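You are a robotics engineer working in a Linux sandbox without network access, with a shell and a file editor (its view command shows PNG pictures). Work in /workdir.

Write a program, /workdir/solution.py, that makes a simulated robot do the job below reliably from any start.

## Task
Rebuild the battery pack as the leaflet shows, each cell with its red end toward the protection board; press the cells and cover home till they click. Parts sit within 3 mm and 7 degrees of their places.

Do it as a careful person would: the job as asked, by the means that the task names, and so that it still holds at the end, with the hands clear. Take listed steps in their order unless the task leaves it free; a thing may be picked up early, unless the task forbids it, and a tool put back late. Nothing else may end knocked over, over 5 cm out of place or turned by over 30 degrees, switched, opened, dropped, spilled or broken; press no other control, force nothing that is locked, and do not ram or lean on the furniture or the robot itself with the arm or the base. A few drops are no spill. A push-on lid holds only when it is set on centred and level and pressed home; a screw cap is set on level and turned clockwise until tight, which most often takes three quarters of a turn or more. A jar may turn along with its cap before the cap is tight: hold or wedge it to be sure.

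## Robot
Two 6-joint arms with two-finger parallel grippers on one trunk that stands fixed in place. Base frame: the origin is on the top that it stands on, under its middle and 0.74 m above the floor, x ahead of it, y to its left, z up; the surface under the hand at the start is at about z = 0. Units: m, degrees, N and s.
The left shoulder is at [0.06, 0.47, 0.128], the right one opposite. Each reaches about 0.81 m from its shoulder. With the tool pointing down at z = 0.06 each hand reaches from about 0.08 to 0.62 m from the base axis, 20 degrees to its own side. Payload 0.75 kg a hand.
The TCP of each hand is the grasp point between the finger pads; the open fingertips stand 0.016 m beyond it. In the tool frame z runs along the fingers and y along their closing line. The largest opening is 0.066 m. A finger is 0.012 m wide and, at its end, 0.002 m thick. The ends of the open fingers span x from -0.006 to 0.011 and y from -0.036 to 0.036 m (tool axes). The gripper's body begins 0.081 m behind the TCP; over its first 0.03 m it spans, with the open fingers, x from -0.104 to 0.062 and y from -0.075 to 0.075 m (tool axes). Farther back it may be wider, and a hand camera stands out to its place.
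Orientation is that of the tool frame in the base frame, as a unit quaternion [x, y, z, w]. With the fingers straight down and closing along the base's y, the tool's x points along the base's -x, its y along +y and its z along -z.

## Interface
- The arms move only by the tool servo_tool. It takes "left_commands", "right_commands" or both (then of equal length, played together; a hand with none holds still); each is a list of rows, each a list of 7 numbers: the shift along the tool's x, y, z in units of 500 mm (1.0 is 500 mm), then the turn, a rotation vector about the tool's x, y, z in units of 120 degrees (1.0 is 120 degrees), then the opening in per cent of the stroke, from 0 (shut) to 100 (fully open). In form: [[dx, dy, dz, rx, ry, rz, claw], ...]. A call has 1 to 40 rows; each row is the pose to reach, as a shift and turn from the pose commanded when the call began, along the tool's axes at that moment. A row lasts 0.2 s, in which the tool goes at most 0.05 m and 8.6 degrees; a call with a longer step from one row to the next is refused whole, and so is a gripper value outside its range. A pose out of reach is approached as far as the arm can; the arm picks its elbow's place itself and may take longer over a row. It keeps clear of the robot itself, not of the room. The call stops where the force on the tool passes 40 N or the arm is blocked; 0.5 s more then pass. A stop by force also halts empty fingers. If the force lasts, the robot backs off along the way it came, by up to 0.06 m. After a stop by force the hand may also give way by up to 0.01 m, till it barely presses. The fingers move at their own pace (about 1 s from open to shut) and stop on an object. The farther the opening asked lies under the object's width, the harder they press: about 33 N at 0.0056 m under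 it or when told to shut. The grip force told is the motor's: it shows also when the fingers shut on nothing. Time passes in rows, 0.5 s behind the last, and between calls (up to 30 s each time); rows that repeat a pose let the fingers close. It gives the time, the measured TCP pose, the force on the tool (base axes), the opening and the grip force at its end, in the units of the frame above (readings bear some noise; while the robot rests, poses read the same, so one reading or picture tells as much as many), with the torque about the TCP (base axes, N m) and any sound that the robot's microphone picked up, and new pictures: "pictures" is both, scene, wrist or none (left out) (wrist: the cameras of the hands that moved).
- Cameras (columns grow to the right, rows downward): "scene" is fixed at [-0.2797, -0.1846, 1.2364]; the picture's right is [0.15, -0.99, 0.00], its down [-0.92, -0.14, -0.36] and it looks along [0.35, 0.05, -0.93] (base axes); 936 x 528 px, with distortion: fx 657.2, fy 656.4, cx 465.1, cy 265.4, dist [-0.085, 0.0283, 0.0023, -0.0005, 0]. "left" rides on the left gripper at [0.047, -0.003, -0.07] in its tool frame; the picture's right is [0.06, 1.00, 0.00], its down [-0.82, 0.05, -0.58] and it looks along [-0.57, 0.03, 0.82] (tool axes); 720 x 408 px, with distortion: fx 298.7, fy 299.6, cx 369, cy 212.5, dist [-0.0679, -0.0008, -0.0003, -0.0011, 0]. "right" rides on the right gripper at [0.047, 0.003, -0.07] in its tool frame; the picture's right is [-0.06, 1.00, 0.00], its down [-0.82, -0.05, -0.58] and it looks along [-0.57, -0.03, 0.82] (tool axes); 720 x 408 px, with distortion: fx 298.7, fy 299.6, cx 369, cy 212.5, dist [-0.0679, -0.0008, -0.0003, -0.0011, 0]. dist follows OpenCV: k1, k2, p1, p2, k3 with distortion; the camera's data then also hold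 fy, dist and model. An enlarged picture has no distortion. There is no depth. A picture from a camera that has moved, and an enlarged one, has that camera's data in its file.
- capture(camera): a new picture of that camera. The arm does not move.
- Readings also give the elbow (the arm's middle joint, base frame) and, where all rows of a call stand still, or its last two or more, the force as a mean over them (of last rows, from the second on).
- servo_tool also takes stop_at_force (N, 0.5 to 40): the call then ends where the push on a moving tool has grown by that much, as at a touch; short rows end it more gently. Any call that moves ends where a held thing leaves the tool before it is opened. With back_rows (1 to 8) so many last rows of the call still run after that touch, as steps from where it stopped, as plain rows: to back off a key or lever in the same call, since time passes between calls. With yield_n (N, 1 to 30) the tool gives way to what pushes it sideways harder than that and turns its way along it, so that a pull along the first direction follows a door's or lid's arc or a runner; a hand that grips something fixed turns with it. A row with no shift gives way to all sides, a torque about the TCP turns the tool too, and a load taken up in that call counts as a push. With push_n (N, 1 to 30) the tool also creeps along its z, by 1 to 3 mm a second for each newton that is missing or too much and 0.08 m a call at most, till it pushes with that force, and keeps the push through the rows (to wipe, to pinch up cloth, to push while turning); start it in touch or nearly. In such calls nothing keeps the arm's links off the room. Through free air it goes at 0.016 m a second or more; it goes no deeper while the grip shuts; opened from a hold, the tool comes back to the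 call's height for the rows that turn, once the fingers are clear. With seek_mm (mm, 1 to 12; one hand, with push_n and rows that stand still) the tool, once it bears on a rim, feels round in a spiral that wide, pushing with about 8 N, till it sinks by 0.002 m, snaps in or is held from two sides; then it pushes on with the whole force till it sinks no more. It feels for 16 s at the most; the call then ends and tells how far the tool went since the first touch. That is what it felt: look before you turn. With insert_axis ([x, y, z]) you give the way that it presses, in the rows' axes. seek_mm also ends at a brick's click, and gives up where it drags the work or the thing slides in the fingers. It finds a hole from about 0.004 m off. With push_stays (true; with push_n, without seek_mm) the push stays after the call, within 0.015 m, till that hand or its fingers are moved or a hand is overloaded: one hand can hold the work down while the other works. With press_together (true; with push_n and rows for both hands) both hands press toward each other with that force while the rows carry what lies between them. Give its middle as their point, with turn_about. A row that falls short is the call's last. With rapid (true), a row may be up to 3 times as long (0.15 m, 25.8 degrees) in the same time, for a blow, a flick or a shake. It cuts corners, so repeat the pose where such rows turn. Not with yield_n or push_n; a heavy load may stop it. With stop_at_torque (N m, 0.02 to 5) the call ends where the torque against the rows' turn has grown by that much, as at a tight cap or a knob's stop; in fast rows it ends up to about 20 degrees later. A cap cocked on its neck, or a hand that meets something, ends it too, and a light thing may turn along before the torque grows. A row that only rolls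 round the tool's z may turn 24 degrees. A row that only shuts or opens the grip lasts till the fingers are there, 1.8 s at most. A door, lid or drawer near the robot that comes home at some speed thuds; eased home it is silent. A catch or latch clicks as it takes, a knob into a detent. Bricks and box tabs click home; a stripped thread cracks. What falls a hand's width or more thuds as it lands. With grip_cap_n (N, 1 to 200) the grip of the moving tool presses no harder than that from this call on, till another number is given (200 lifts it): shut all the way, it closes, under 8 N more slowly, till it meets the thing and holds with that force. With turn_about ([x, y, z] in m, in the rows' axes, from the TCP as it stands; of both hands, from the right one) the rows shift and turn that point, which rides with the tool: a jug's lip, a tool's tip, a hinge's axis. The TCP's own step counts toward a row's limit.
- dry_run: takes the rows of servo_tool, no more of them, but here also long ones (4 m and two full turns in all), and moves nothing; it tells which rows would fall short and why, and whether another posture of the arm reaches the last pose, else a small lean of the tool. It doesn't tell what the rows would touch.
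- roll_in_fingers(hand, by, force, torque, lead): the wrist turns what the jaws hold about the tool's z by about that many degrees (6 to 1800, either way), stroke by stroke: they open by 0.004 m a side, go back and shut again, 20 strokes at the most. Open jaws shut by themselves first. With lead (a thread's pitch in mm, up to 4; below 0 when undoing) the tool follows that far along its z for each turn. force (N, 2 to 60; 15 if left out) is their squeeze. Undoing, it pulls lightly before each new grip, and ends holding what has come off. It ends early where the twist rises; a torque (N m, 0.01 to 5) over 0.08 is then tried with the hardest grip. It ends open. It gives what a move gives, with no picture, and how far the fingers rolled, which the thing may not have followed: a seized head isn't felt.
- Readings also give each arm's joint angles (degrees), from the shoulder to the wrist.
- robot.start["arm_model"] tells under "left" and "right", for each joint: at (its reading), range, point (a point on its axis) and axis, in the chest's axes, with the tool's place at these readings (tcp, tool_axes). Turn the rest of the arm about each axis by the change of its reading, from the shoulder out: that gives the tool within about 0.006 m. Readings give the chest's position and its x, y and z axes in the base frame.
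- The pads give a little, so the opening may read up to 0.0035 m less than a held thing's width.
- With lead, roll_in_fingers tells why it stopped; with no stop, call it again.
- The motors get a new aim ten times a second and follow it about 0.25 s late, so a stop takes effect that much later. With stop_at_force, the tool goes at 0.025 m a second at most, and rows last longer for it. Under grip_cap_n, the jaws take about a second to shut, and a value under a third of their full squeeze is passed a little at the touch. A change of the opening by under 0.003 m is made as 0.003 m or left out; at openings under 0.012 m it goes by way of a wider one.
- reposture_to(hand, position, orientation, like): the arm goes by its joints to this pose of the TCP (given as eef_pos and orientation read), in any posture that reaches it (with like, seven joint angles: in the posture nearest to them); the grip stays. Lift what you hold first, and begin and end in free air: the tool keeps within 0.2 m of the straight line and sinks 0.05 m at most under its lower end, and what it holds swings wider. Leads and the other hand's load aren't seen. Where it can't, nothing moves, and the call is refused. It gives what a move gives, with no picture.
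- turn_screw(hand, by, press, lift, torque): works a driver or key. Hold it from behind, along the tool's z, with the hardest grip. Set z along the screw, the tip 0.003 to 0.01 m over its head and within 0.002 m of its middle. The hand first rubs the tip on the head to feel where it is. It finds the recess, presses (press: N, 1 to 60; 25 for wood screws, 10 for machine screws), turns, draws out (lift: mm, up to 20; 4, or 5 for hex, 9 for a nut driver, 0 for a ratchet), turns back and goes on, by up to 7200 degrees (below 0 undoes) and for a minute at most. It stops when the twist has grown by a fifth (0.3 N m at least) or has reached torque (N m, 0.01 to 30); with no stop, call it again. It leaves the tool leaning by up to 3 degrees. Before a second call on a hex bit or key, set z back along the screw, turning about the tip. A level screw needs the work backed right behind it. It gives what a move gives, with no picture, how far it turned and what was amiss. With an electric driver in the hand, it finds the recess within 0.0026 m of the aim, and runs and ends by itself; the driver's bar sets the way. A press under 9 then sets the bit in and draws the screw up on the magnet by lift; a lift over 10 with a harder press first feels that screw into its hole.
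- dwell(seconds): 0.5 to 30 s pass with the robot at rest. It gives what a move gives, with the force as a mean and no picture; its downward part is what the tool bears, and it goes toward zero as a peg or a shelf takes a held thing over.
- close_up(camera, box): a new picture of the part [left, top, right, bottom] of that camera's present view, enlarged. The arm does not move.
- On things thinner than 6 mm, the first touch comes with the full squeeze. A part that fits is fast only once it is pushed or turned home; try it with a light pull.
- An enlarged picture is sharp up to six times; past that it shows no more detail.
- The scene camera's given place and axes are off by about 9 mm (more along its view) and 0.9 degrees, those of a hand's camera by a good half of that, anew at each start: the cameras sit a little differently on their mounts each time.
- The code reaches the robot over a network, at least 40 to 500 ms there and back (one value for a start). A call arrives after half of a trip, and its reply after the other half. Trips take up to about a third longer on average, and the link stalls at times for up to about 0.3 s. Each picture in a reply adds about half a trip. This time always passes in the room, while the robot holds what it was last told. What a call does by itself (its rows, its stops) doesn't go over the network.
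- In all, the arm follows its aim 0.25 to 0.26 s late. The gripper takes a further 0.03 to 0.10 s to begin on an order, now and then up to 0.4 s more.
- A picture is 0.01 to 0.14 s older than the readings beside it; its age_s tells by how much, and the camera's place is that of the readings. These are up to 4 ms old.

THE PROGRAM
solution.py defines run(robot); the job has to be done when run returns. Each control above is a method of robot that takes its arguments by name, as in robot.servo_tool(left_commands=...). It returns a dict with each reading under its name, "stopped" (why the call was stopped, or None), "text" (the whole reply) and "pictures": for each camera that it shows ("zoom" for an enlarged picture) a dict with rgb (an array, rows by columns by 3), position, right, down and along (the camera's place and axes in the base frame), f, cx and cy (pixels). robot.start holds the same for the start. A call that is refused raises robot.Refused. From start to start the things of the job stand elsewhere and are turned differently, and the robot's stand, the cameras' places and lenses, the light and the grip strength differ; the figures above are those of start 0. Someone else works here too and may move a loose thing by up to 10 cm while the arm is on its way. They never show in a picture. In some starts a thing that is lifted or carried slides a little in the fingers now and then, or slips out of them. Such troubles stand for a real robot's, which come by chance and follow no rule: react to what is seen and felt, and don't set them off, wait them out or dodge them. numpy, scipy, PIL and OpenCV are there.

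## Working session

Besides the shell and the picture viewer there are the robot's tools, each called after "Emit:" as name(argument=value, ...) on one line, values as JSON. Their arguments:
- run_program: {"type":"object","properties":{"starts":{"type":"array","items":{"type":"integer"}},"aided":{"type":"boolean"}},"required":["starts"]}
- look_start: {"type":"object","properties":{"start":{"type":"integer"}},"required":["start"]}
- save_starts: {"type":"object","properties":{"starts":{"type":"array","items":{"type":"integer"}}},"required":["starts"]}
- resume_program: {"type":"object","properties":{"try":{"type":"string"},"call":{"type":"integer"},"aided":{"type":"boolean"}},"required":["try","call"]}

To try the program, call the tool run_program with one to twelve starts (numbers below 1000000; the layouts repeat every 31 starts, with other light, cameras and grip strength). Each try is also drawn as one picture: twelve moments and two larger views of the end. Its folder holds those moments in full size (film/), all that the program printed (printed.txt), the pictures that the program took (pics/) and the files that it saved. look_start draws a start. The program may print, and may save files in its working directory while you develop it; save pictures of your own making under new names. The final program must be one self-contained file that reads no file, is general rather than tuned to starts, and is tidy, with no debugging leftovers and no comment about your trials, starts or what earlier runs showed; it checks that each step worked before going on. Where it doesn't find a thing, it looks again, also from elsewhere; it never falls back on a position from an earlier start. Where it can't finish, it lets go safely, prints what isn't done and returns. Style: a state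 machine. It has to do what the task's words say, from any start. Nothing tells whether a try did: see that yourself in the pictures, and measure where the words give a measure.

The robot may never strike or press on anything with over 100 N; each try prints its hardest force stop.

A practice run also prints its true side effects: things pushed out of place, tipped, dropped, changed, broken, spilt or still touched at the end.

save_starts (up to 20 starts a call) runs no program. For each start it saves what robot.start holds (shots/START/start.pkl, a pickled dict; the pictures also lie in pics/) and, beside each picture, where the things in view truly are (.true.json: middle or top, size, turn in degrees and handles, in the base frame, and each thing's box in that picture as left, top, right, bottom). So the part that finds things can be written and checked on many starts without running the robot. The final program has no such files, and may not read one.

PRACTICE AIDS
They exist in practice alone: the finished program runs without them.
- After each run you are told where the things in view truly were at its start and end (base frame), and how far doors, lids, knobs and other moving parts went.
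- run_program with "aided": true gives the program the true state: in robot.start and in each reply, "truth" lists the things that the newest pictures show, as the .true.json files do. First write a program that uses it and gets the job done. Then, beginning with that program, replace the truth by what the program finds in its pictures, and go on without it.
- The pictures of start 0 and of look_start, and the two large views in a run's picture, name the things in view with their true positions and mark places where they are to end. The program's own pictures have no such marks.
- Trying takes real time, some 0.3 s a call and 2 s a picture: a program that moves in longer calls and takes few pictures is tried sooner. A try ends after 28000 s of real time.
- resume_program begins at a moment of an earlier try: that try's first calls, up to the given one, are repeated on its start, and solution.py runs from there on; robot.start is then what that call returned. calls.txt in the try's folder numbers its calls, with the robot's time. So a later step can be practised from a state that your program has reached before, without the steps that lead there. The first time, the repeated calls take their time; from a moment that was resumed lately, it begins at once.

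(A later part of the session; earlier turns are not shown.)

```bash
cd /workdir; ls; ls src dev; wc -l src/*; cat dev/build.sh; ls runs | tail -15
```

```text
dev
pics
runs
shots
solution.py
src
src_bak27
src_bak29
src_bak35
start0
dev:
P0.pkl
P1.pkl
P2.pkl
a.png
b.png
b3.sh
ba.py
base.py
build.sh
c.png
cal.pkl
cams.pkl
covstat.py
debug.py
doubt.py
drop.py
e1.py
e10.py
e11.py
e12.py
e13.py
e14.py
e2.py
e3.py
e4.py
e5.py
e6.py
e7.py
e8.py
e9.py
exp2.py
exp3.py
exp4.py
exp5.py
exp6.py
explib.py
fing.py
geo1.py
geo2.py
geo3.py
geo4.py
geo5.py
graspstat.py
lay.py
laystat.py
lean.py
lean2.py
lean3.py
lg.sh
m0.png
m12.png
m18.png
m24.png
m30.png
m6.png
mc1.py
mont.py
o0.txt
o1.txt
old_kin.py
pcbstat.py
pcbx.py
plan1.py
plan2.py
probe1.py
probe2.py
show.py
sub.py
t1.py
t10.py
t11.py
t12.py
t13.py
t14.py
t15.py
t16.py
t17.py
t18.py
t19.py
t2.py
t20.py
t21.py
t22.py
t23.py
t24.py
t25.py
t26.py
t27.py
t28.py
t29.py
t3.py
t30.py
t31.py
t32.py
t33.py
t34.py
t35.py
t36.py
t37.py
t38.pkl
t38.py
t39.py
t3b.py
t4.py
t40.py
t41.py
t42.py
t43.py
t44.py
t45.py
t46.py
t47.py
t48.py
t49.py
t5.py
t50.py
t51.py
t52.py
t53.py
t54.pkl
t54.py
t6.py
t7.py
t8.py
t9.py
tm.py
trans.py
u1.py
u2.py
u3.pkl
u3.py
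u4.py
u5.py
v1.py
v2.py
xlib.py
xlib2.py

src:
00_head.py
10_geom.py
15_shapes.py
20_vision.py
30_kin.py
40_arm.py
50_plan.py
60_sight.py
70_job.py
    7 src/00_head.py
  150 src/10_geom.py
   85 src/15_shapes.py
  247 src/20_vision.py
   74 src/30_kin.py
  213 src/40_arm.py
  338 src/50_plan.py
  129 src/60_sight.py
  487 src/70_job.py
 1730 total
#!/bin/bash
# build.sh [final | EXTRA python line]
cd /workdir
if [ "$1" = final ]; then cat src/*.py > solution.py; else (cat src/*.py dev/debug.py; echo "$1") > solution.py; fi
python -c "import ast;ast.parse(open('/workdir/solution.py').read())" && python -m pyflakes solution.py 2>/dev/null | head
042_start530009
042_start530010
042_start530011
043_start530011
043_start530012
043_start530013
043_start530014
043_start530015
043_start530016
043_start530017
043_start530018
043_start530019
043_start530020
043_start530021
043_start530042
```

```bash
cd /workdir; cat src/00_head.py src/10_geom.py src/15_shapes.py src/20_vision.py
```

```text
from itertools import chain, product

import cv2
import numpy as np
from scipy import ndimage
from scipy.optimize import least_squares, linear_sum_assignment
from scipy.spatial.transform import Rotation
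# ---------------------------------------------------------------- poses (millimetres, 4 x 4)

EX, EY, EZ = np.eye(3)
DEGREES = np.array([1] * 3 + [np.pi / 180] * 3)  # turns a shift and a turn in degrees into a step


def unit(v):
    return np.asarray(v, float) / (np.linalg.norm(v) + 1e-12)


def rot(vector):
    """Rotation matrix of a rotation vector in radians."""
    return cv2.Rodrigues(np.asarray(vector, float).reshape(3, 1))[0]


def turn(axis, degrees):
    return rot(unit(axis) * np.radians(degrees))


def rotvec(matrix):
    return Rotation.from_matrix(matrix).as_rotvec()


def pose(place=(0, 0, 0), axes=None):
    T = np.eye(4)
    T[:3, 3] = place
    if axes is not None:
        T[:3, :3] = axes
    return T


def inv(T):
    return pose(-T[:3, :3].T @ T[:3, 3], T[:3, :3].T)


def move(T, points):
    return np.asarray(points, float) @ T[:3, :3].T + T[:3, 3]


def step(six):
    """Pose of a shift (mm) and a rotation vector (radians)."""
    return pose(six[:3], rot(six[3:]))


def unstep(T):
    return np.r_[T[:3, 3], rotvec(T[:3, :3])]


def gap(A, B):
    """Distance in mm and angle in degrees between two poses."""
    d = unstep(inv(A) @ B)
    return np.linalg.norm(d[:3]), np.degrees(np.linalg.norm(d[3:]))


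def blend(A, B, share):
    axes = A[:3, :3] @ rot(share * rotvec(A[:3, :3].T @ B[:3, :3]))
    return pose(A[:3, 3] + share * (B[:3, 3] - A[:3, 3]), axes)


def raised(T, height):
    return pose((0, 0, height)) @ T


def heading(direction):
    return np.degrees(np.arctan2(direction[1], direction[0]))


def flattened(T):
    """What a pose has of a shift and a turn on the table."""
    return pose((*T[:2, 3], 0), turn(EZ, heading(T[:3, 0])))


def squared(matrix):
    u, _, v = np.linalg.svd(matrix)
    return u @ v


class Solid:
    """A convex body made of rings of corners. 'tint' names the colour measure that is higher inside its outline."""

    def __init__(self, rings, tint=None, only_top=False, hollow=False):
        self.rings = rings = np.array(rings, float)
        self.tint, self.only_top, self.hollow = tint, only_top, hollow
        self.corners = rings.reshape(-1, 3)
        self.middle = self.corners.mean(0)
        along = np.roll(rings[:-1], -1, 1) - rings[:-1]
        cap = np.cross(along[0, 0], along[0, 1])
        normals = np.vstack([cap, *np.cross(along, rings[1:] - rings[:-1]), cap])
        normals /= np.linalg.norm(normals, axis=1, keepdims=True)
        anchors = np.vstack([rings[0, 0], *rings[:-1], rings[-1, 0]])
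        normals *= np.sign(((anchors - self.middle) * normals).sum(1))[:, None]
        self.normals, self.offsets = normals, (normals * anchors).sum(1)

    def at(self, T):
        return Solid(move(T, self.rings), self.tint, self.only_top, self.hollow)

    def all_edges(self):
        """Pairs of corner numbers: those round each ring, then those from ring to ring."""
        number = np.arange(len(self.corners)).reshape(self.rings.shape[:2])
        return np.vstack([np.c_[number.ravel(), np.roll(number, -1, 1).ravel()],
                          np.c_[number[:-1].ravel(), number[1:].ravel()]])

    def edges(self, eye):
        """The edges that make the outline seen from a point."""
        front = self.normals @ eye > self.offsets
        sides = front[1:-1].reshape(len(self.rings) - 1, -1)
        bands = np.vstack([np.full_like(sides[0], front[0]), sides, np.full_like(sides[0], front[-1])])
        round_about, lengthwise = bands[1:] != bands[:-1], sides != np.roll(sides, 1, 1)
        if self.only_top:
            round_about[:-1], round_about[-1], lengthwise[:] = False, front[-1], False
        return self.all_edges()[np.r_[round_about.ravel(), lengthwise.ravel()]]

    def hides(self, eye, points, margin=0.0):
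        """Whether the lines of sight from the eye to the points pass through the body."""
        room = self.offsets + margin - self.normals @ eye
        rate = (points - eye) @ self.normals.T
        rate[np.abs(rate) < 1e-9] = 1e-9
        cut = room / rate
        enter = np.where(rate < 0, cut, 0.0).max(1)
        leave = np.where(rate > 0, cut, 1.0).min(1)
        return (enter < leave) & (enter < 0.995)

    def depth(self, points):
        """How far outside (above zero) or inside (below zero) the points lie."""
        return (points @ self.normals.T - self.offsets).max(-1)


def rectangle(x, y, z):
    return [(x[0], y[0], z), (x[1], y[0], z), (x[1], y[1], z), (x[0], y[1], z)]


def block(x, y, z, tint=None, only_top=False, hollow=False):
    return Solid([rectangle(x, y, height) for height in z], tint, only_top, hollow)


def span(middle, size):
    return middle - size / 2, middle + size / 2


def rod(profile, tint=None, sides=36):
    """A turned body along x, from pairs of x and radius."""
    a = np.linspace(0, 2 * np.pi, sides, endpoint=False)
    return Solid([np.c_[np.full(sides, x), r * np.cos(a), r * np.sin(a)] for x, r in profile], tint)


def post(x, y, z, radius, tint=None, only_top=False, sides=20):
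    """A cylinder along z."""
    a = np.linspace(0, 2 * np.pi, sides, endpoint=False)
    return Solid([np.c_[x + radius * np.cos(a), y + radius * np.sin(a), np.full(sides, end)] for end in z],
                 tint, only_top)


# ---------------------------------------------------------------- the shapes of things
# The work frame is the shell's: x toward the protection board's pegs, y toward the leaflet, z up from the table.

SIDES = (-1, 1)
SLOT_X = (56.0, -13.0, -82.0)
ROW_Y = 15.0
CRADLES = ((-150, -82), (-50, -82), (50, -82), (150, -82), (-180, 0), (-180, 75))

CELL = [rod([(-32.5, 8.25), (-31.5, 9.25), (20.5, 9.25)], "green"), rod([(20.5, 9.25), (31.5, 9.25), (32.5, 8.25)], "red")]
PCB = [block((-21.95, 21.95), (-8.92, 8.92), (0, 1.6), "green"),
       Solid([rectangle((-x, x), (-y, y), z) for x, y, z in ((11.07, 4.48, 1.6), (11.07, 4.48, 18.85), (10.2, 3.6, 19.75))],
             "cream"),
       *[post(side * 17.5, 0, (1.6, 1.7), 2.36, "red", True) for side in SIDES]]
COVER = [Solid([rectangle((-x, x), (-y, y), z) for x, y, z in ((121, 28.9, 0), (121, 28.9, 16.5), (120.5, 27.4, 18))],
               "dark"),
         block((-70.8, 40.6), (-19.3, 19.3), (18, 18.1), "light", True)]

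BOARD_TOP = 5.0
KIT_BOARD = block((-220, 220), (-120, 120), (-20, BOARD_TOP), "beige", True)
JIG = [block((-136, 136), (-41.8, 41.8), (5, 14.1), "grey", True),
       block((-121.2, 121.2), (-28.7, 28.7), (14.1, 19.1), "dark", hollow=True),
       *[block(sorted((a * 121, a * 132.2)), span(b * 14.1, 15.8), (14.1, 17.7), "red") for a in SIDES for b in SIDES]]
MARKS = [block(span(x + 13.1, 9.5), span(side * ROW_Y, 9.5), (16.8, 16.9), "red", True)
         for x in SLOT_X for side in SIDES]
CONTACTS = [block(span(x + 34.6, 3.3), span(side * ROW_Y, 13.4), (16.9, 31), "red") for x in SLOT_X for side in SIDES]
SHELL = JIG + MARKS + CONTACTS
UPRIGHTS = [*CONTACTS, block((-118.2, -115), (-22, 22), (17, 32)),
            *[block(span(x + side * 23, 7), y, (17, 28.5)) for x in SLOT_X for side in SIDES
              for y in ((-28, -24.3), (-5.7, 5.7), (24.3, 28))]]
GROUND = [block((-900, 900), (-900, 900), (-50, 0)), KIT_BOARD, JIG[0], block((-133, 133), (-29, 29), (5, 19.1)),
          block(span(185, 12), span(10, 26), (0, 11)),
          *[block(span(x + a * 24, 6), span(y + b * 8.7, 4), (0, 9.5)) for x, y in CRADLES for a in SIDES for b in SIDES]]

LEAFLET = [Solid([rectangle((-211, 211), (y, 193), z) for y, z in ((0, 0), (150, 265))])]
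LEAFLET_ZONE = [Solid([rectangle((-320, 320), (y, 350), z) for y, z in ((135, 0), (285, 265))])]  # till it is found
LEAFLET_FACE = [Solid([rectangle((-211, 211), (y, y + 2), z) for y, z in ((2, 2), (151, 263.5))], "light")]
TRAY = [block((-133.5, 133.5), (-93.5, 93.5), (0, 40), "bluish"), block((-125, 105), (-80, 85), (40, 55))]

# In the robot's base frame: the camera mast with its foot, and the feet of both arms.
ROBOT = [post(0, 0, (0, 45), 52), post(0, 0, (45, 900), 35),
         *[post(60, side * 470, (0, top), radius) for side in SIDES for top, radius in ((70, 105), (220, 65))]]

# In the tool's frame.
TIP = np.array([3.0, 0.0, 16.0])  # midway between the fingertips
STROKE = 66.0
DOWN = np.diag([-1.0, 1.0, -1.0])


def finger_ring(side, opening, up):
    """The four corners of a finger at some height over its tip."""
    back, front, inner, outer = [np.interp(up, (0, 30, 78), sizes) for sizes in (
        (-5, -15.7, -36), (5, 10.87, 25), (-0.05, 2.97, 1), (1.5, 15.34, 48))]
    inner, outer = side * (opening / 2 + inner), side * (opening / 2 + outer)
    return TIP + [(back, inner, -up), (front, inner, -up), (front, outer, -up), (back, outer, -up)]


def fingers(opening):
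    """The ends of both fingers, then their roots, which only hide things."""
    ends = [Solid([finger_ring(side, opening, up) for up in (0, 30)], "dark") for side in SIDES]
    roots = [Solid([finger_ring(side, opening, 32) + (0, 0, 6), finger_ring(side, opening, 78)]) for side in SIDES]
    return ends + roots


def hand_points(opening):
    """Points on the skin of the fingers, the camera, the gripper and the wrist, from the fingertips up."""
    rings = np.array([finger_ring(side, opening, up) for up in (0, 4, 8, 13, 19, 26, 35, 48, 62) for side in SIDES])
    middles = (rings + np.roll(rings, 1, 1))[6:] / 2
    rail = product((-36, 0, 32), (-75, -50, 50, 75), (-81, -111))
    bracket = product((-104, -70), (-24, 0, 24), (-81, -135))
    camera = product((30, 64), (-24, 24), (-55, -111))
    return np.vstack([*rings, *middles, *rail, *bracket, *camera, post(0, 0, (-230, -160), 50, sides=8).corners])


def fingertip_points(*openings):
    """Points over the ends of the fingers at some openings, with a margin to their sides."""
    across = [side * opening / 2 for side in SIDES for opening in openings]
    return TIP + list(product(np.linspace(-7, 7, 4), across, [0]))


def hand(tip, yaw, pitch=0.0, lean=0.0):
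    """The tool's pose with the fingertips at a place: pitched about their closing line, leaning across it."""
    axes = turn(EZ, yaw) @ turn(EX, lean) @ turn(EY, pitch) @ DOWN
    return pose(np.array(tip, float) - axes @ TIP, axes)
# ---------------------------------------------------------------- fitting outlines of known shapes to pictures

# Colour measures: weights of the shares of red, green and blue, and of the brightness. Of a tint's measures, at least
# one is higher inside an outline than outside; the first is what shows from afar.
TINTS = {"red": [(1, -1, 0, 0)], "green": [(-0.5, 1, -0.5, 0)], "grey": [(-1, 0, 1, 0)], "bluish": [(-3, 0, 3, 0)],
         "beige": [(1, 0, -1, 0)], "dark": [(0, 0, 0, -0.2)], "light": [(0, 0, 0, 0.2)],
         "cream": [(0, 0, 0, 0.2), (0, 0, 0, -0.1), (0.5, -1, 0.5, 0)]}
# The least and the most that a step in a measure counts for in a search, where that is not the usual.
RISE, USUAL_RISE = {"red": (-0.1, 0.2), "grey": (-0.03, 0.06), "bluish": (-0.02, 0.07)}, (-0.04, 0.08)


class View:
    """An undistorted picture with its lens, and the pose that its camera is said to have."""

    def __init__(self, rgb, f, centre, told):
        self.rgb, self.f, self.centre, self.told = np.asarray(rgb, np.float32), f, np.array(centre, float), told
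        self.size = np.array(self.rgb.shape[1::-1])
        self.smooth = cv2.GaussianBlur(self.rgb, (0, 0), 0.6)

    @classmethod
    def of(cls, picture):
        axes = squared(np.c_[picture["right"], picture["down"], picture["along"]])
        told = pose(np.array(picture["position"]) * 1000, axes)
        return cls(picture["rgb"], float(picture["f"]), (picture["cx"], picture["cy"]), told)

    def pixels(self, points):
        return points[..., :2] / np.maximum(points[..., 2:], 1.0) * self.f + self.centre

    def holds(self, pixels, border=2):
        return ((pixels > border) & (pixels < self.size - 1 - border)).all(-1)

    def sample(self, pixels, image=None):
        grid = np.asarray(pixels, np.float32)
        return cv2.remap(self.smooth if image is None else image, grid[..., 0], grid[..., 1], cv2.INTER_LINEAR,
                         borderMode=cv2.BORDER_REPLICATE)

    def levelled(self, camera, area, height, grain):
        """The picture that the camera would take looking straight down on an area, at 'grain' mm to the pixel."""
        (left, right), (near, far) = area
        x, y = np.meshgrid(np.arange(left, right, grain), np.arange(far, near, -grain))
        seen = move(inv(camera), np.stack([x, y, np.full_like(x, height)], -1))
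        blur = max(0.4 * grain * self.f / np.median(np.linalg.norm(seen, axis=-1)), 0.3)
        rgb = self.sample(self.pixels(seen), cv2.GaussianBlur(self.rgb, (0, 0), blur))
        eye = camera[:3, 3]
        centre = (eye[0] - left) / grain, (far - eye[1]) / grain
        return View(rgb, (eye[2] - height) / grain, centre, pose(eye, turn(EX, 180)))


def close_up(robot, camera, points=None):
    """A camera's whole view without distortion, or the part that holds some points given in the camera's frame."""
    lens = robot.start["pictures"][camera]
    size = np.array(lens["rgb"].shape[1::-1], float)
    corner, part = np.zeros(2), size
    if points is not None:
        flat = np.clip(points[:, :2] / np.maximum(points[:, 2:], 10), -1.3, 1.3)
        flat *= 1 + lens.get("dist", [0])[0] * (flat ** 2).sum(1, keepdims=True)
        pixels = np.clip(flat * lens["f"] + (lens["cx"], lens["cy"]), 0, size)
        part = size * np.clip((np.ptp(pixels, axis=0) / size).max(), 1 / 6, 1)
        corner = np.clip((pixels.min(0) + pixels.max(0) - part) / 2, 0, size - part)
    box = [int(round(edge)) for edge in (*corner, *(corner + part))]
    return View.of(robot.close_up(camera=camera, box=box)["pictures"]["zoom"])


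def measure(rgb, tint):
    total = rgb.sum(-1, keepdims=True)
    return np.concatenate([rgb / (total + 30), np.log(total + 40)], -1) @ np.array(TINTS[tint], np.float32).T


def outline(view, solids, T, blockers=(), spacing=4.0):
    """Points on the visible outlines of solids at pose T in the camera's frame: their solids' numbers, places, directions.

    Blockers are solids in the camera's frame that may stand in the way."""
    eye = inv(T)[:3, 3]
    owner, points, tangents = [np.zeros(0, int)], [np.zeros((0, 3))], [np.zeros((0, 3))]
    for k, solid in enumerate(solids):
        pairs = solid.edges(eye) if solid.tint else []
        if not len(pairs):
            continue
        a, b = solid.corners[pairs[:, 0]], solid.corners[pairs[:, 1]]
        ends = move(T, a), move(T, b)
        length = np.linalg.norm(view.pixels(ends[0]) - view.pixels(ends[1]), axis=1)
        total = np.cumsum(np.minimum(length, 1200)) / spacing
        count = np.diff(np.r_[0, np.round(total)]).astype(int)
        edge = np.repeat(np.arange(len(pairs)), count)
        share = (np.arange(len(edge)) - np.repeat(np.cumsum(count) - count, count) + 0.5) / count[edge]
        owner.append(np.full(len(edge), k))
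        points.append(a[edge] + share[:, None] * (b - a)[edge])
        tangents.append(((b - a) / np.linalg.norm(b - a, axis=1, keepdims=True))[edge])
    owner, points, tangents = map(np.concatenate, (owner, points, tangents))
    seen = move(T, points)
    keep = (seen[:, 2] > 20) & view.holds(view.pixels(seen), 4)
    owner, points, tangents, seen = owner[keep], points[keep], tangents[keep], seen[keep]
    keep = np.ones(len(points), bool)
    for k, solid in enumerate(solids):
        if not solid.hollow:
            keep &= ~(solid.hides(eye, points, -0.05) & (owner != k))
    for solid in blockers:
        keep &= ~solid.hides(np.zeros(3), seen, 1.0)
    return owner[keep], points[keep], tangents[keep]


def inwards(view, solids, T, owner, points, tangents):
    """The pixels of outline points, and the direction in the picture that leads from each into its solid."""
    here = view.pixels(move(T, points))
    along = view.pixels(move(T, points + 0.1 * tangents)) - here
    inward = along[:, ::-1] * (1, -1) / (np.linalg.norm(along, axis=1, keepdims=True) + 1e-12)
    middles = np.array([s.rings[-1].mean(0) if s.only_top else s.middle for s in solids])
    return here, inward * np.sign(((view.pixels(move(T, middles))[owner] - here) * inward).sum(1))[:, None]


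def match(view, solids, T, reach, blockers=(), spacing=4.0):
    """Looks across each outline point, up to 'reach' pixels, for the edge that belongs there."""
    owner, points, tangents = outline(view, solids, T, blockers, spacing)
    if not len(points):
        return owner, points, tangents, np.zeros((0, 2)), np.zeros((0, 2)), np.zeros(0)
    here, inward = inwards(view, solids, T, owner, points, tangents)
    along = inward[:, ::-1] * (1, -1)
    half = int(np.ceil(reach)) + 2
    across = np.arange(-half, half + 1)
    line = here[:, None] + across[None, :, None] * inward[:, None]
    colours = sum(view.sample(line + s * along[:, None]) for s in (-1.5, 0.0, 1.5)) / 3
    rise = view.holds(line[:, 1:-1], 1).astype(np.float32)
    for tint in {solids[k].tint for k in set(owner)}:
        mine = np.array([s.tint == tint for s in solids])[owner]
        level = measure(colours[mine], tint)
        rise[mine] *= (level[:, 2:] - level[:, :-2]).max(-1)
    inner = rise[:, 1:-1]
    peak = (inner >= rise[:, :-2]) & (inner >= rise[:, 2:])
    best = np.argmax(np.minimum(inner, 0.2) * peak * np.exp(-0.5 * (across[2:-2] / reach) ** 2), 1)
    rows = np.arange(len(best))
    strength = np.clip((inner[rows, best] - 0.015) / 0.03, 0, 1) * peak[rows, best]
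    near = colours[rows[:, None], np.clip(best[:, None] + np.arange(-1, 6), 0, 2 * half)]
    return owner, points, tangents, inward, here + (across[2:-2][best] + steepest(near))[:, None] * inward, strength


def steepest(colours):
    """Where, from the middle of seven samples across an edge, the one colour turns fastest into the other."""
    mix = (colours * (colours[:, 5] - colours[:, 1])[:, None]).sum(-1)
    rise = mix[:, 2:] - mix[:, :-2]
    best = np.argmax(rise[:, 1:4], 1)
    low, top, high = (rise[np.arange(len(best)), best + k] for k in range(3))
    return best - 1 + np.clip(0.5 * (low - high) / np.minimum(low - 2 * top + high, -1e-9), -0.5, 0.5)


class Fit:
    """The pose of a shape in the camera's frame, which points of its outline were found, and how firm the pose is."""

    def __init__(self, T, found, owner, ends, hinge, firmness):
        self.T, self.found, self.owner, self.ends, self.hinge, self.firmness = T, found, owner, ends, hinge, firmness
        self.support = float(found.mean()) if len(found) else 0.0

    def good(self, support, count=40, among=slice(None)):
        return len(self.found[among]) >= count and self.found[among].mean() >= support

    def whole(self, support, count=40):
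        """Whether the edges across the shape were found too; those along it fit just as well when it is shifted."""
        return self.good(support, count) and self.good(0.7 * support, 8, self.ends)


def fit_outline(view, solids, T, doubt, reaches, blockers=(), pivot=(0, 0, 0), spacing=4.0):
    """Refines a shape's pose. 'doubt' bounds it (mm and degrees, in the shape's axes about the pivot);
    'reaches' are the search widths of the rounds, in mm at the pivot."""
    hinge, start = pose(pivot), T
    stiffness = np.diag(1 / (np.array(doubt, float) * DEGREES) ** 2)
    firmness = np.zeros((6, 6))
    for reach in reaches:
        width = max(reach * view.f / max(np.linalg.norm(move(T, pivot)), 60), 2.0)
        _, points, _, inward, target, strength = match(view, solids, T, width, blockers, spacing)
        for narrow in (1.0, 0.7, 0.5, 0.35, 0.35):
            seen = move(T, points)
            miss = ((target - view.pixels(seen)) * inward).sum(1)
            bound = max(width * narrow, 1.3)
            weight = strength * np.clip(1 - (miss / bound) ** 2, 0, 1) ** 2 / max(bound, 2.0) ** 2
            slope = np.c_[inward, -(inward * seen[:, :2]).sum(1) / seen[:, 2]] * (view.f / seen[:, 2:]) @ T[:3, :3]
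            J = np.c_[slope, np.cross(points - pivot, slope)]
            firmness = J.T @ (J * weight[:, None])
            pull = J.T @ (weight * miss) - stiffness @ unstep(inv(start @ hinge) @ T @ hinge)
            T = T @ hinge @ step(np.linalg.solve(firmness + stiffness, pull)) @ inv(hinge)
    width = max(0.5 * view.f / max(np.linalg.norm(move(T, pivot)), 60), 1.2)
    owner, points, tangents, inward, target, strength = match(view, solids, T, 2 * width, blockers, spacing)
    miss = ((target - view.pixels(move(T, points))) * inward).sum(1)
    return Fit(T, (np.abs(miss) < width) & (strength > 0.25), owner, np.abs(tangents[:, 0]) < 0.5, hinge, firmness)


def tint_maps(image, solids, blur):
    return {tint: cv2.split(cv2.GaussianBlur(measure(image, tint), (0, 0), blur))
            for tint in {s.tint for s in solids} if tint}


def probes(view, solids, T, width, blockers=(), spacing=8.0):
    """Outline points with the image offset that leads 'width' mm inward from each, and their tints."""
    owner, points, tangents = outline(view, solids, T, blockers, spacing)
    offsets = inwards(view, solids, T, owner, points, tangents)[1] * np.maximum(width * view.f / move(T, points)[:, 2:], 1.2)
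    return points, offsets, np.array([s.tint for s in solids])[owner]


def slide(view, solids, T, shifts, turns=(0,), lifts=(0,), pitch=2.0, blockers=(), pivot=(0, 0, 0)):
    """Tries a shape at a grid of places round T (in its own x and y, up to 'shifts' mm) and gives the best."""
    pixel = view.f / max(np.linalg.norm(move(T, pivot)), 60)
    points, inward, tints = probes(view, solids, T, 0.8 * pitch, blockers, max(3 * pixel, 4))
    if len(points) < 10:
        return T
    maps = tint_maps(view.rgb, solids, max(0.45 * pitch * pixel, 0.6))
    grid = np.stack(np.meshgrid(*[np.arange(-s, s + 0.01, pitch) for s in shifts], [0.0]), -1).reshape(-1, 3)
    best = (-np.inf, T)
    for angle in turns:
        for lift in lifts:
            base = T @ pose(np.add(pivot, (0, 0, lift)), turn(EZ, angle)) @ pose(np.negative(pivot))
            at = view.pixels(move(base, points)[None] + (grid @ base[:3, :3].T)[:, None])
            score = np.zeros(len(grid))
            for tint in set(tints):
                mine = tints == tint
                rise = np.max([view.sample(at[:, mine] + inward[mine], level) - view.sample(at[:, mine] - inward[mine], level)
                               for level in maps[tint]], 0)
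                score += (np.clip(rise, -0.05, 0.15) * view.holds(at[:, mine])).sum(1)
            if score.max() > best[0]:
                best = (score.max(), base @ pose(grid[score.argmax()]))
    return best[1]


def hunt(view, camera, solids, area, height, grain, headings, count):
    """The likeliest poses of a shape that lies at some height in an area of the frame in which the camera is given."""
    pad = int(max(np.linalg.norm(solid.corners, axis=1).max() for solid in solids) * 1.7 / grain) + 3
    (left, right), (near, far) = area
    flat = view.levelled(camera, np.add(area, (-pad * grain, pad * grain)), height, grain)
    maps = tint_maps(flat.rgb, solids, 0.7)
    columns, rows = flat.size - 2 * pad
    middle = left + columns // 2 * grain, far - rows // 2 * grain, height
    best, angles = np.zeros((rows, columns), np.float32), np.zeros((rows, columns))
    for angle in headings:
        T = inv(flat.told) @ pose(middle, turn(EZ, angle))
        points, inward, tints = probes(flat, solids, T, 1.3 * grain, spacing=2.5)
        at = flat.pixels(move(T, points)) - (columns // 2, rows // 2)
        pairs = np.clip(np.round(np.c_[at + inward, at - inward]), 0, 2 * pad).astype(int)
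        score = np.ones_like(best)
        for tint, (level, *_) in maps.items():
            total, (least, most) = np.zeros_like(best), RISE.get(tint, USUAL_RISE)
            mine = pairs[tints == tint]
            mine = mine[::len(mine) // 40 + 1]
            for a, b, c, d in mine:
                total += np.clip(level[b:b + rows, a:a + columns] - level[d:d + rows, c:c + columns], least, most)
            score *= np.maximum(total, 0) / (max(len(mine), 1) * most)
        angles[score > best], best = angle, np.maximum(score, best)
    peaks = np.argwhere((best == ndimage.maximum_filter(best, 7)) & (best > 0))
    peaks = peaks[np.argsort(-best[tuple(peaks.T)])[:count]]
    return [(best[row, column], pose((left + column * grain, far - row * grain, height), turn(EZ, angles[row, column])))
            for row, column in peaks]
```

```bash
cd /workdir; cat src/30_kin.py src/40_arm.py
```

```text
# ---------------------------------------------------------------- arm kinematics

MOVING = [0, 1, 3, 4, 5, 6]
WAIST_LIMIT = 76.4  # beyond it the arm would meet the robot's body
ELBOW_LIMIT = 18.0  # below it the arm is stretched
MARGINS = np.array([0.7, 3, 4, 5, 2.5, 4])  # degrees that each joint is to keep from its ends


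def spin(axis, angles):
    """Rotation matrices about one axis, for any array of angles in radians."""
    cross = np.cross(np.eye(3), axis)
    angles = np.asarray(angles)[..., None, None]
    return np.eye(3) + np.sin(angles) * cross + (1 - np.cos(angles)) * (cross @ cross)


def apply(matrices, vectors):
    return np.einsum("...ij,...j->...i", matrices, vectors)


def angle_about(axis, u, v):
    return np.arctan2(np.cross(u, v) @ axis, (u * v).sum(-1) - (u @ axis) * (v @ axis))


class Chain:
    """The six joints of an arm, as the robot's model tells them. Angles in degrees, places in the base frame."""

    def __init__(self, model, start):
        chest = pose(np.array(start["chest position"]) * 1000, squared(np.array(start["chest axes"], float).T))
        self.zero = np.array(model["at"], float)[MOVING]
        self.limits = np.array(model["range"], float)[MOVING]
        self.limits[0], self.limits[2, 0] = (-WAIST_LIMIT, WAIST_LIMIT), ELBOW_LIMIT
        self.points = move(chest, np.array(model["point"])[MOVING] * 1000)
        self.axes = np.array([chest[:3, :3] @ unit(model["axis"][k]) for k in MOVING])
        self.tool = chest @ pose(np.array(model["tcp"]) * 1000, squared(np.array(model["tool_axes"], float).T))

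    def at(self, q):
        """The tool's poses for any array of joint angles."""
        angles = np.radians(q - self.zero)
        T = np.tile(self.tool, angles.shape[:-1] + (1, 1))
        for k in reversed(range(6)):
            T[..., :3, 3] -= self.points[k]
            T[..., :3, :] = spin(self.axes[k], angles[..., k]) @ T[..., :3, :]
            T[..., :3, 3] += self.points[k]
        return T

    def jacobian(self, q):
        """The tool's shift (mm) and turn (radians) per degree of each joint."""
        here, *there = self.at(q + np.vstack([np.zeros(6), 0.1 * np.eye(6)]))
        return 10 * np.array([np.r_[T[:3, 3] - here[:3, 3], rotvec(T[:3, :3] @ here[:3, :3].T)] for T in there]).T

    def solve(self, T):
        """Joint angles for any array of tool poses, whatever their limits; not a number where out of reach."""
        a, (_, shoulder, elbow, _, wrist, _) = self.axes, self.points
        whole = T @ inv(self.tool)
        aim = apply(whole[..., :3, :3], wrist) + whole[..., :3, 3] - shoulder
        upper, lower = elbow - shoulder, wrist - elbow
        waist = angle_about(a[0], upper + lower, aim)
        aim = apply(spin(a[0], -waist), aim)
        cosine = ((aim ** 2).sum(-1) - upper @ upper - lower @ lower) / (2 * np.sqrt((upper @ upper) * (lower @ lower)))
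        bent = angle_about(a[2], upper, lower)
        bend = np.sign(bent) * np.arccos(np.where(np.abs(cosine) < 1, cosine, np.nan)) - bent
        lift = angle_about(a[1], upper + apply(spin(a[2], bend), lower), aim)
        rest = spin(a[2], -bend) @ spin(a[1], -lift) @ spin(a[0], -waist) @ whole[..., :3, :3]
        pointing, cocked = apply(rest, a[5]), angle_about(a[4], a[3], a[5])
        pitch = np.sign(cocked) * np.arccos(np.clip(pointing @ a[3], -1, 1)) - cocked
        twist = angle_about(a[3], apply(spin(a[4], pitch), a[5]), pointing)
        roll = angle_about(a[5], a[4], apply(spin(a[4], -pitch) @ spin(a[3], -twist) @ rest, a[4]))
        q = self.zero + np.degrees(np.stack([waist, lift, bend, twist, pitch, roll], -1))
        return (q + 180) % 360 - 180

    def room(self, q):
        """How many margins are left to the nearest joint's end; below zero also where out of reach."""
        left = np.minimum(q - self.limits[:, 0], self.limits[:, 1] - q)
        return np.nan_to_num((left / MARGINS).min(-1), nan=-90.0)


# ---------------------------------------------------------------- moving an arm with soft, sticky joints

ROW_UNITS = np.array([1 / 500] * 3 + [np.degrees(1) / 120] * 3)
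PLAY = np.array([0.23, 0.62, 0.24, 0.12, 0.1, 0.25])  # degrees by which friction keeps each joint behind its aim
STIFFNESS = np.array([43, 350, 340, 12, 40, 12])  # N m a radian
BEARING = 11.0  # newtons upward, more than friction makes: the tool bears on something


class Arm:
    """One arm. 'q' holds the joints' readings and 'aim' the angles commanded; true poses are in the work frame."""

    def __init__(self, robot, side):
        self.robot, self.side = robot, side
        self.sign = 1 if side == "right" else -1
        self.chain = Chain(robot.start["arm_model"][side], robot.start)
        self.base, self.offsets = np.eye(4), np.zeros(6)
        self.read(robot.start)
        self.told_mount = self.mount = inv(self.chain.at(self.q)) @ View.of(robot.start["pictures"][side]).told
        self.aim, self.way, self.play = self.chain.zero.copy(), np.zeros(6), PLAY.copy()
        self.opening = STROKE
        self.clicked = self.parked = False

    def read(self, reply):
        """Takes the readings in; the TCP's place refines the rounded angles."""
        rounded = np.array(reply[f"{self.side}_joint angles"], float)[MOVING]
        J = self.chain.jacobian(rounded)[:3]
        miss = np.array(reply[f"{self.side}_eef_pos"]) * 1000 - self.chain.at(rounded)[:3, 3]
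        self.q = rounded + J.T @ np.linalg.solve(J @ J.T + 3 * np.eye(3), miss)
        self.width = reply[f"{self.side}_gripper_width"] * 1000
        self.bearing = reply[f"{self.side}_ft_force"][2] > BEARING

    def tool(self, q=None):
        return self.base @ self.chain.at((self.q if q is None else q) + self.offsets)

    def camera(self):
        return self.tool() @ self.mount

    def solve(self, T):
        return self.chain.solve(inv(self.base) @ T) - self.offsets

    def rows(self, aims):
        here = inv(self.chain.at(self.aim))
        steps = np.array([unstep(here @ T) for T in self.chain.at(aims)])
        for last, this in zip(steps[:, 3:], steps[1:, 3:]):
            if (this - last) @ unit(this) > np.pi:  # a turn goes on past half a circle
                this -= 2 * np.pi * unit(this)
        return {f"{self.side}_commands": [[*map(float, six * ROW_UNITS), 100 * self.opening / STROKE] for six in steps]}

    def reaches(self, path):
        """Whether the robot would let the arm take a path of joint angles."""
        aims = path[np.linspace(0, len(path) - 1, min(len(path), 40)).astype(int)] + self.aim - self.q
        return "short" not in self.robot.dry_run(**self.rows(aims))["text"]

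    def send(self, aims):
        """Plays one row for each set of angles; tells whether all of them were played."""
        reply = self.robot.servo_tool(**self.rows(np.array(aims)))
        self.read(reply)
        self.clicked |= "snap" in reply["text"] or "click" in reply["text"]
        whole = not reply["stopped"] and "short" not in reply["text"]
        self.aim, self.way = (np.array(aims[-1]), self.way) if whole else (self.q, np.zeros(6))
        return whole

    def follow(self, path):
        """Leads the readings along a path of joint angles, crossing each joint's play wherever it turns back."""
        if not np.isfinite(path).all():
            return False
        lead, last, aims = self.aim - self.q, self.q, []
        for q in path:
            way = np.where(np.abs(q - last) > 0.06, np.sign(q - last), 0)
            lead = lead + np.where(way != 0, way - self.way, 0) * self.play
            self.way, last = np.where(way != 0, way, self.way), np.where(way != 0, q, last)
            aims.append(np.clip(last + lead, *self.chain.limits.T))
        aims.append(aims[-1])
        return all(self.send(part) for part in np.array_split(aims, -(-len(aims) // 20)))

    def nudge(self, q):
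        """A small step, from which the arm learns the play of the joints that turn back."""
        before, lead, way = self.q, self.aim - self.q, self.way
        whole = self.follow([q])
        turned = (self.way * way < 0) & whole
        felt = 0.47 * self.way * (self.aim - self.q - lead)
        felt = np.where(np.abs(self.q - before) > 0.12, felt, np.maximum(1.15 * felt, self.play))
        self.play = np.where(turned, np.clip(0.7 * self.play + 0.3 * felt, 0.5 * PLAY, 1.8 * PLAY), self.play)

    def correction(self, miss, care):
        """The step of waist, shoulder and elbow that promises the least miss; a joint that turns back is less sure."""
        J = care[:, None] * (self.base[:3, :3] @ self.chain.jacobian(self.q)[:3])
        best = (np.sum((care * miss) ** 2), np.zeros(6))
        for joints in ([0], [1], [2], [0, 1], [0, 2], [1, 2], [0, 1, 2]):
            change = np.zeros(6)
            change[joints] = np.linalg.lstsq(J[:, joints], care * miss, rcond=None)[0]
            scatter = np.where(change != 0, 0.055 + 0.2 * self.play * (change * self.way < 0), 0)
            cost = np.sum((care * miss - J @ change) ** 2) + np.sum((J * scatter) ** 2)
            if cost < best[0] and np.abs(change[joints]).min() > 0.06:
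                best = (cost, change)
        return best[1]

    def settle(self, T, across=0.8, height=1.2, angle=1.2, tries=6):
        """Corrects what friction and sag have left of the way to a nearby pose; tells whether it got there."""
        care = across / np.array([across, across, height])
        for attempt in range(tries + 1):
            miss, turned = move(T, TIP) - move(self.tool(), TIP), gap(self.tool(), T)[1]
            if np.linalg.norm(care * miss) < across and turned < angle:
                return True
            change = self.solve(T) - self.q if turned > angle else self.correction(miss, care)
            if attempt == tries or self.bearing or not 0 < np.abs(change).max() < 8:
                return False
            self.nudge(self.q + change)

    def lead_for(self, load):
        """The lead of each joint, in degrees, that makes the tool press down with a force."""
        J = self.chain.jacobian(self.q)
        return -load * J[2] * np.degrees(1) ** 2 / 1000 / STIFFNESS

    def push(self, forces, home):
        """Presses down with one force after the other, up to the first after a click that takes the fingertips below
        the height 'home', but only lightly while they stay far above it. Tells whether they got there."""
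        touch, start = self.aim, self.tool()
        for force in forces:
            clicked = self.clicked
            sunk = self.solve(raised(start, (self.tool() - start)[2, 3])) - self.solve(start)
            whole = self.send(np.linspace(self.aim, touch + sunk + self.lead_for(force), 3)[[1, 2, 2]])
            left = move(self.tool(), TIP)[2] - home
            if (clicked and left < 0) or not whole or (force > 20 and left > 5):
                break
        self.send(np.linspace(self.aim, touch, 4)[1:])
        return left < 0

    def line(self, *poses, pace=8.0):
        """Joint angles along the straight ways through some poses."""
        steps = []
        for here, there in zip((self.tool(), *poses), poses):
            distance, angle = gap(here, there)
            count = int(max(distance / pace, angle / 4)) + 1
            steps += [blend(here, there, share) for share in np.linspace(0, 1, count + 1)[1:]]
        return self.solve(np.array(steps))

    def glide(self, *poses, pace=8.0):
        return self.follow(self.line(*poses, pace=pace))

    def sweep(self, path):
        """Follows a long path in steps that fit a row, starting and ending gently."""
        poses = self.tool(path)
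        gaps = np.array([gap(A, B) for A, B in zip(poses, poses[1:])])
        marks = np.r_[0, np.cumsum((gaps / (28, 6)).max(1) + 1e-6)]
        count = int(marks[-1]) + 1
        stops = np.r_[0.4, np.arange(1, count), count - 0.35, count - 0.1, count] * marks[-1] / count
        return self.follow(np.stack([np.interp(stops, marks, joint) for joint in path.T], 1))

    def grip(self, opening):
        self.opening = opening
        return self.send([self.aim] * 2)

    def look(self, points=None):
        """A picture of the hand's camera, enlarged to some points of the work frame if given."""
        return close_up(self.robot, self.side, None if points is None else move(inv(self.camera()), points))

    def blinds(self):
        """The fingers in the camera's frame."""
        return [solid.at(inv(self.mount)) for solid in fingers(self.width)]


class Calibration:
    """Works out where the base stands, and each arm's joint offsets and camera mount, from what the hands see."""

    DOUBT = np.r_[15, 15, 0.5, 0.05, 0.05, 1.5, np.tile([2.0] * 6 + [4.0, 4.0, 9.0] + [0.5] * 3, 2)]
    FLOOR = np.diag((np.array([0.35] * 3 + [0.12] * 3) * DEGREES) ** 2)

    def __init__(self, arms, base):
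        self.arms, self.base = arms, base
        self.sights, self.tips = [], {}
        self.x = np.zeros(len(self.DOUBT))
        self.adopt(self.x)

    def adopt(self, x):
        for arm, own in zip(self.arms, x[6:].reshape(2, 12)):
            arm.base = self.base @ step(x[:6] * DEGREES)
            arm.offsets, arm.mount = own[:6], arm.told_mount @ step(own[6:] * DEGREES)

    def rebase(self, T):
        self.base = T @ self.base
        self.adopt(self.x)

    def add(self, arm, fit):
        spread = np.linalg.inv(fit.firmness + 1e-4 * np.eye(6)) + self.FLOOR
        self.sights.append((arm, arm.q, inv(fit.T @ fit.hinge), fit.hinge, np.linalg.inv(np.linalg.cholesky(spread))))
        self.solve()

    def add_tip(self, arm, fit):
        if fit.good(self.tips[arm].support if arm in self.tips else 0.8):
            self.tips[arm] = fit
            self.solve()

    def count(self, arm):
        return sum(sight[0] is arm for sight in self.sights)

    def sure(self, arm):
        """Whether an arm has had enough sights, its fingertips were seen well, and all of it agrees."""
        seen = self.count(arm) >= 5 and arm in self.tips and self.tips[arm].good(0.95)
        return seen and np.abs(self.misses(self.x)[len(self.x):]).max() < 4

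    def misses(self, x):
        self.adopt(x)
        sights = [weight @ unstep(seen @ inv(arm.tool(q) @ arm.mount) @ hinge) for arm, q, seen, hinge, weight in self.sights]
        tips = [(move(inv(arm.mount), TIP) - move(fit.T, TIP)) / 0.15 for arm, fit in self.tips.items()]
        return np.concatenate([x / self.DOUBT, *sights, *tips])

    def solve(self):
        self.x = least_squares(self.misses, self.x, loss="soft_l1", f_scale=2.0, x_scale=self.DOUBT, max_nfev=15,
                               ftol=1e-4).x
        self.adopt(self.x)
```

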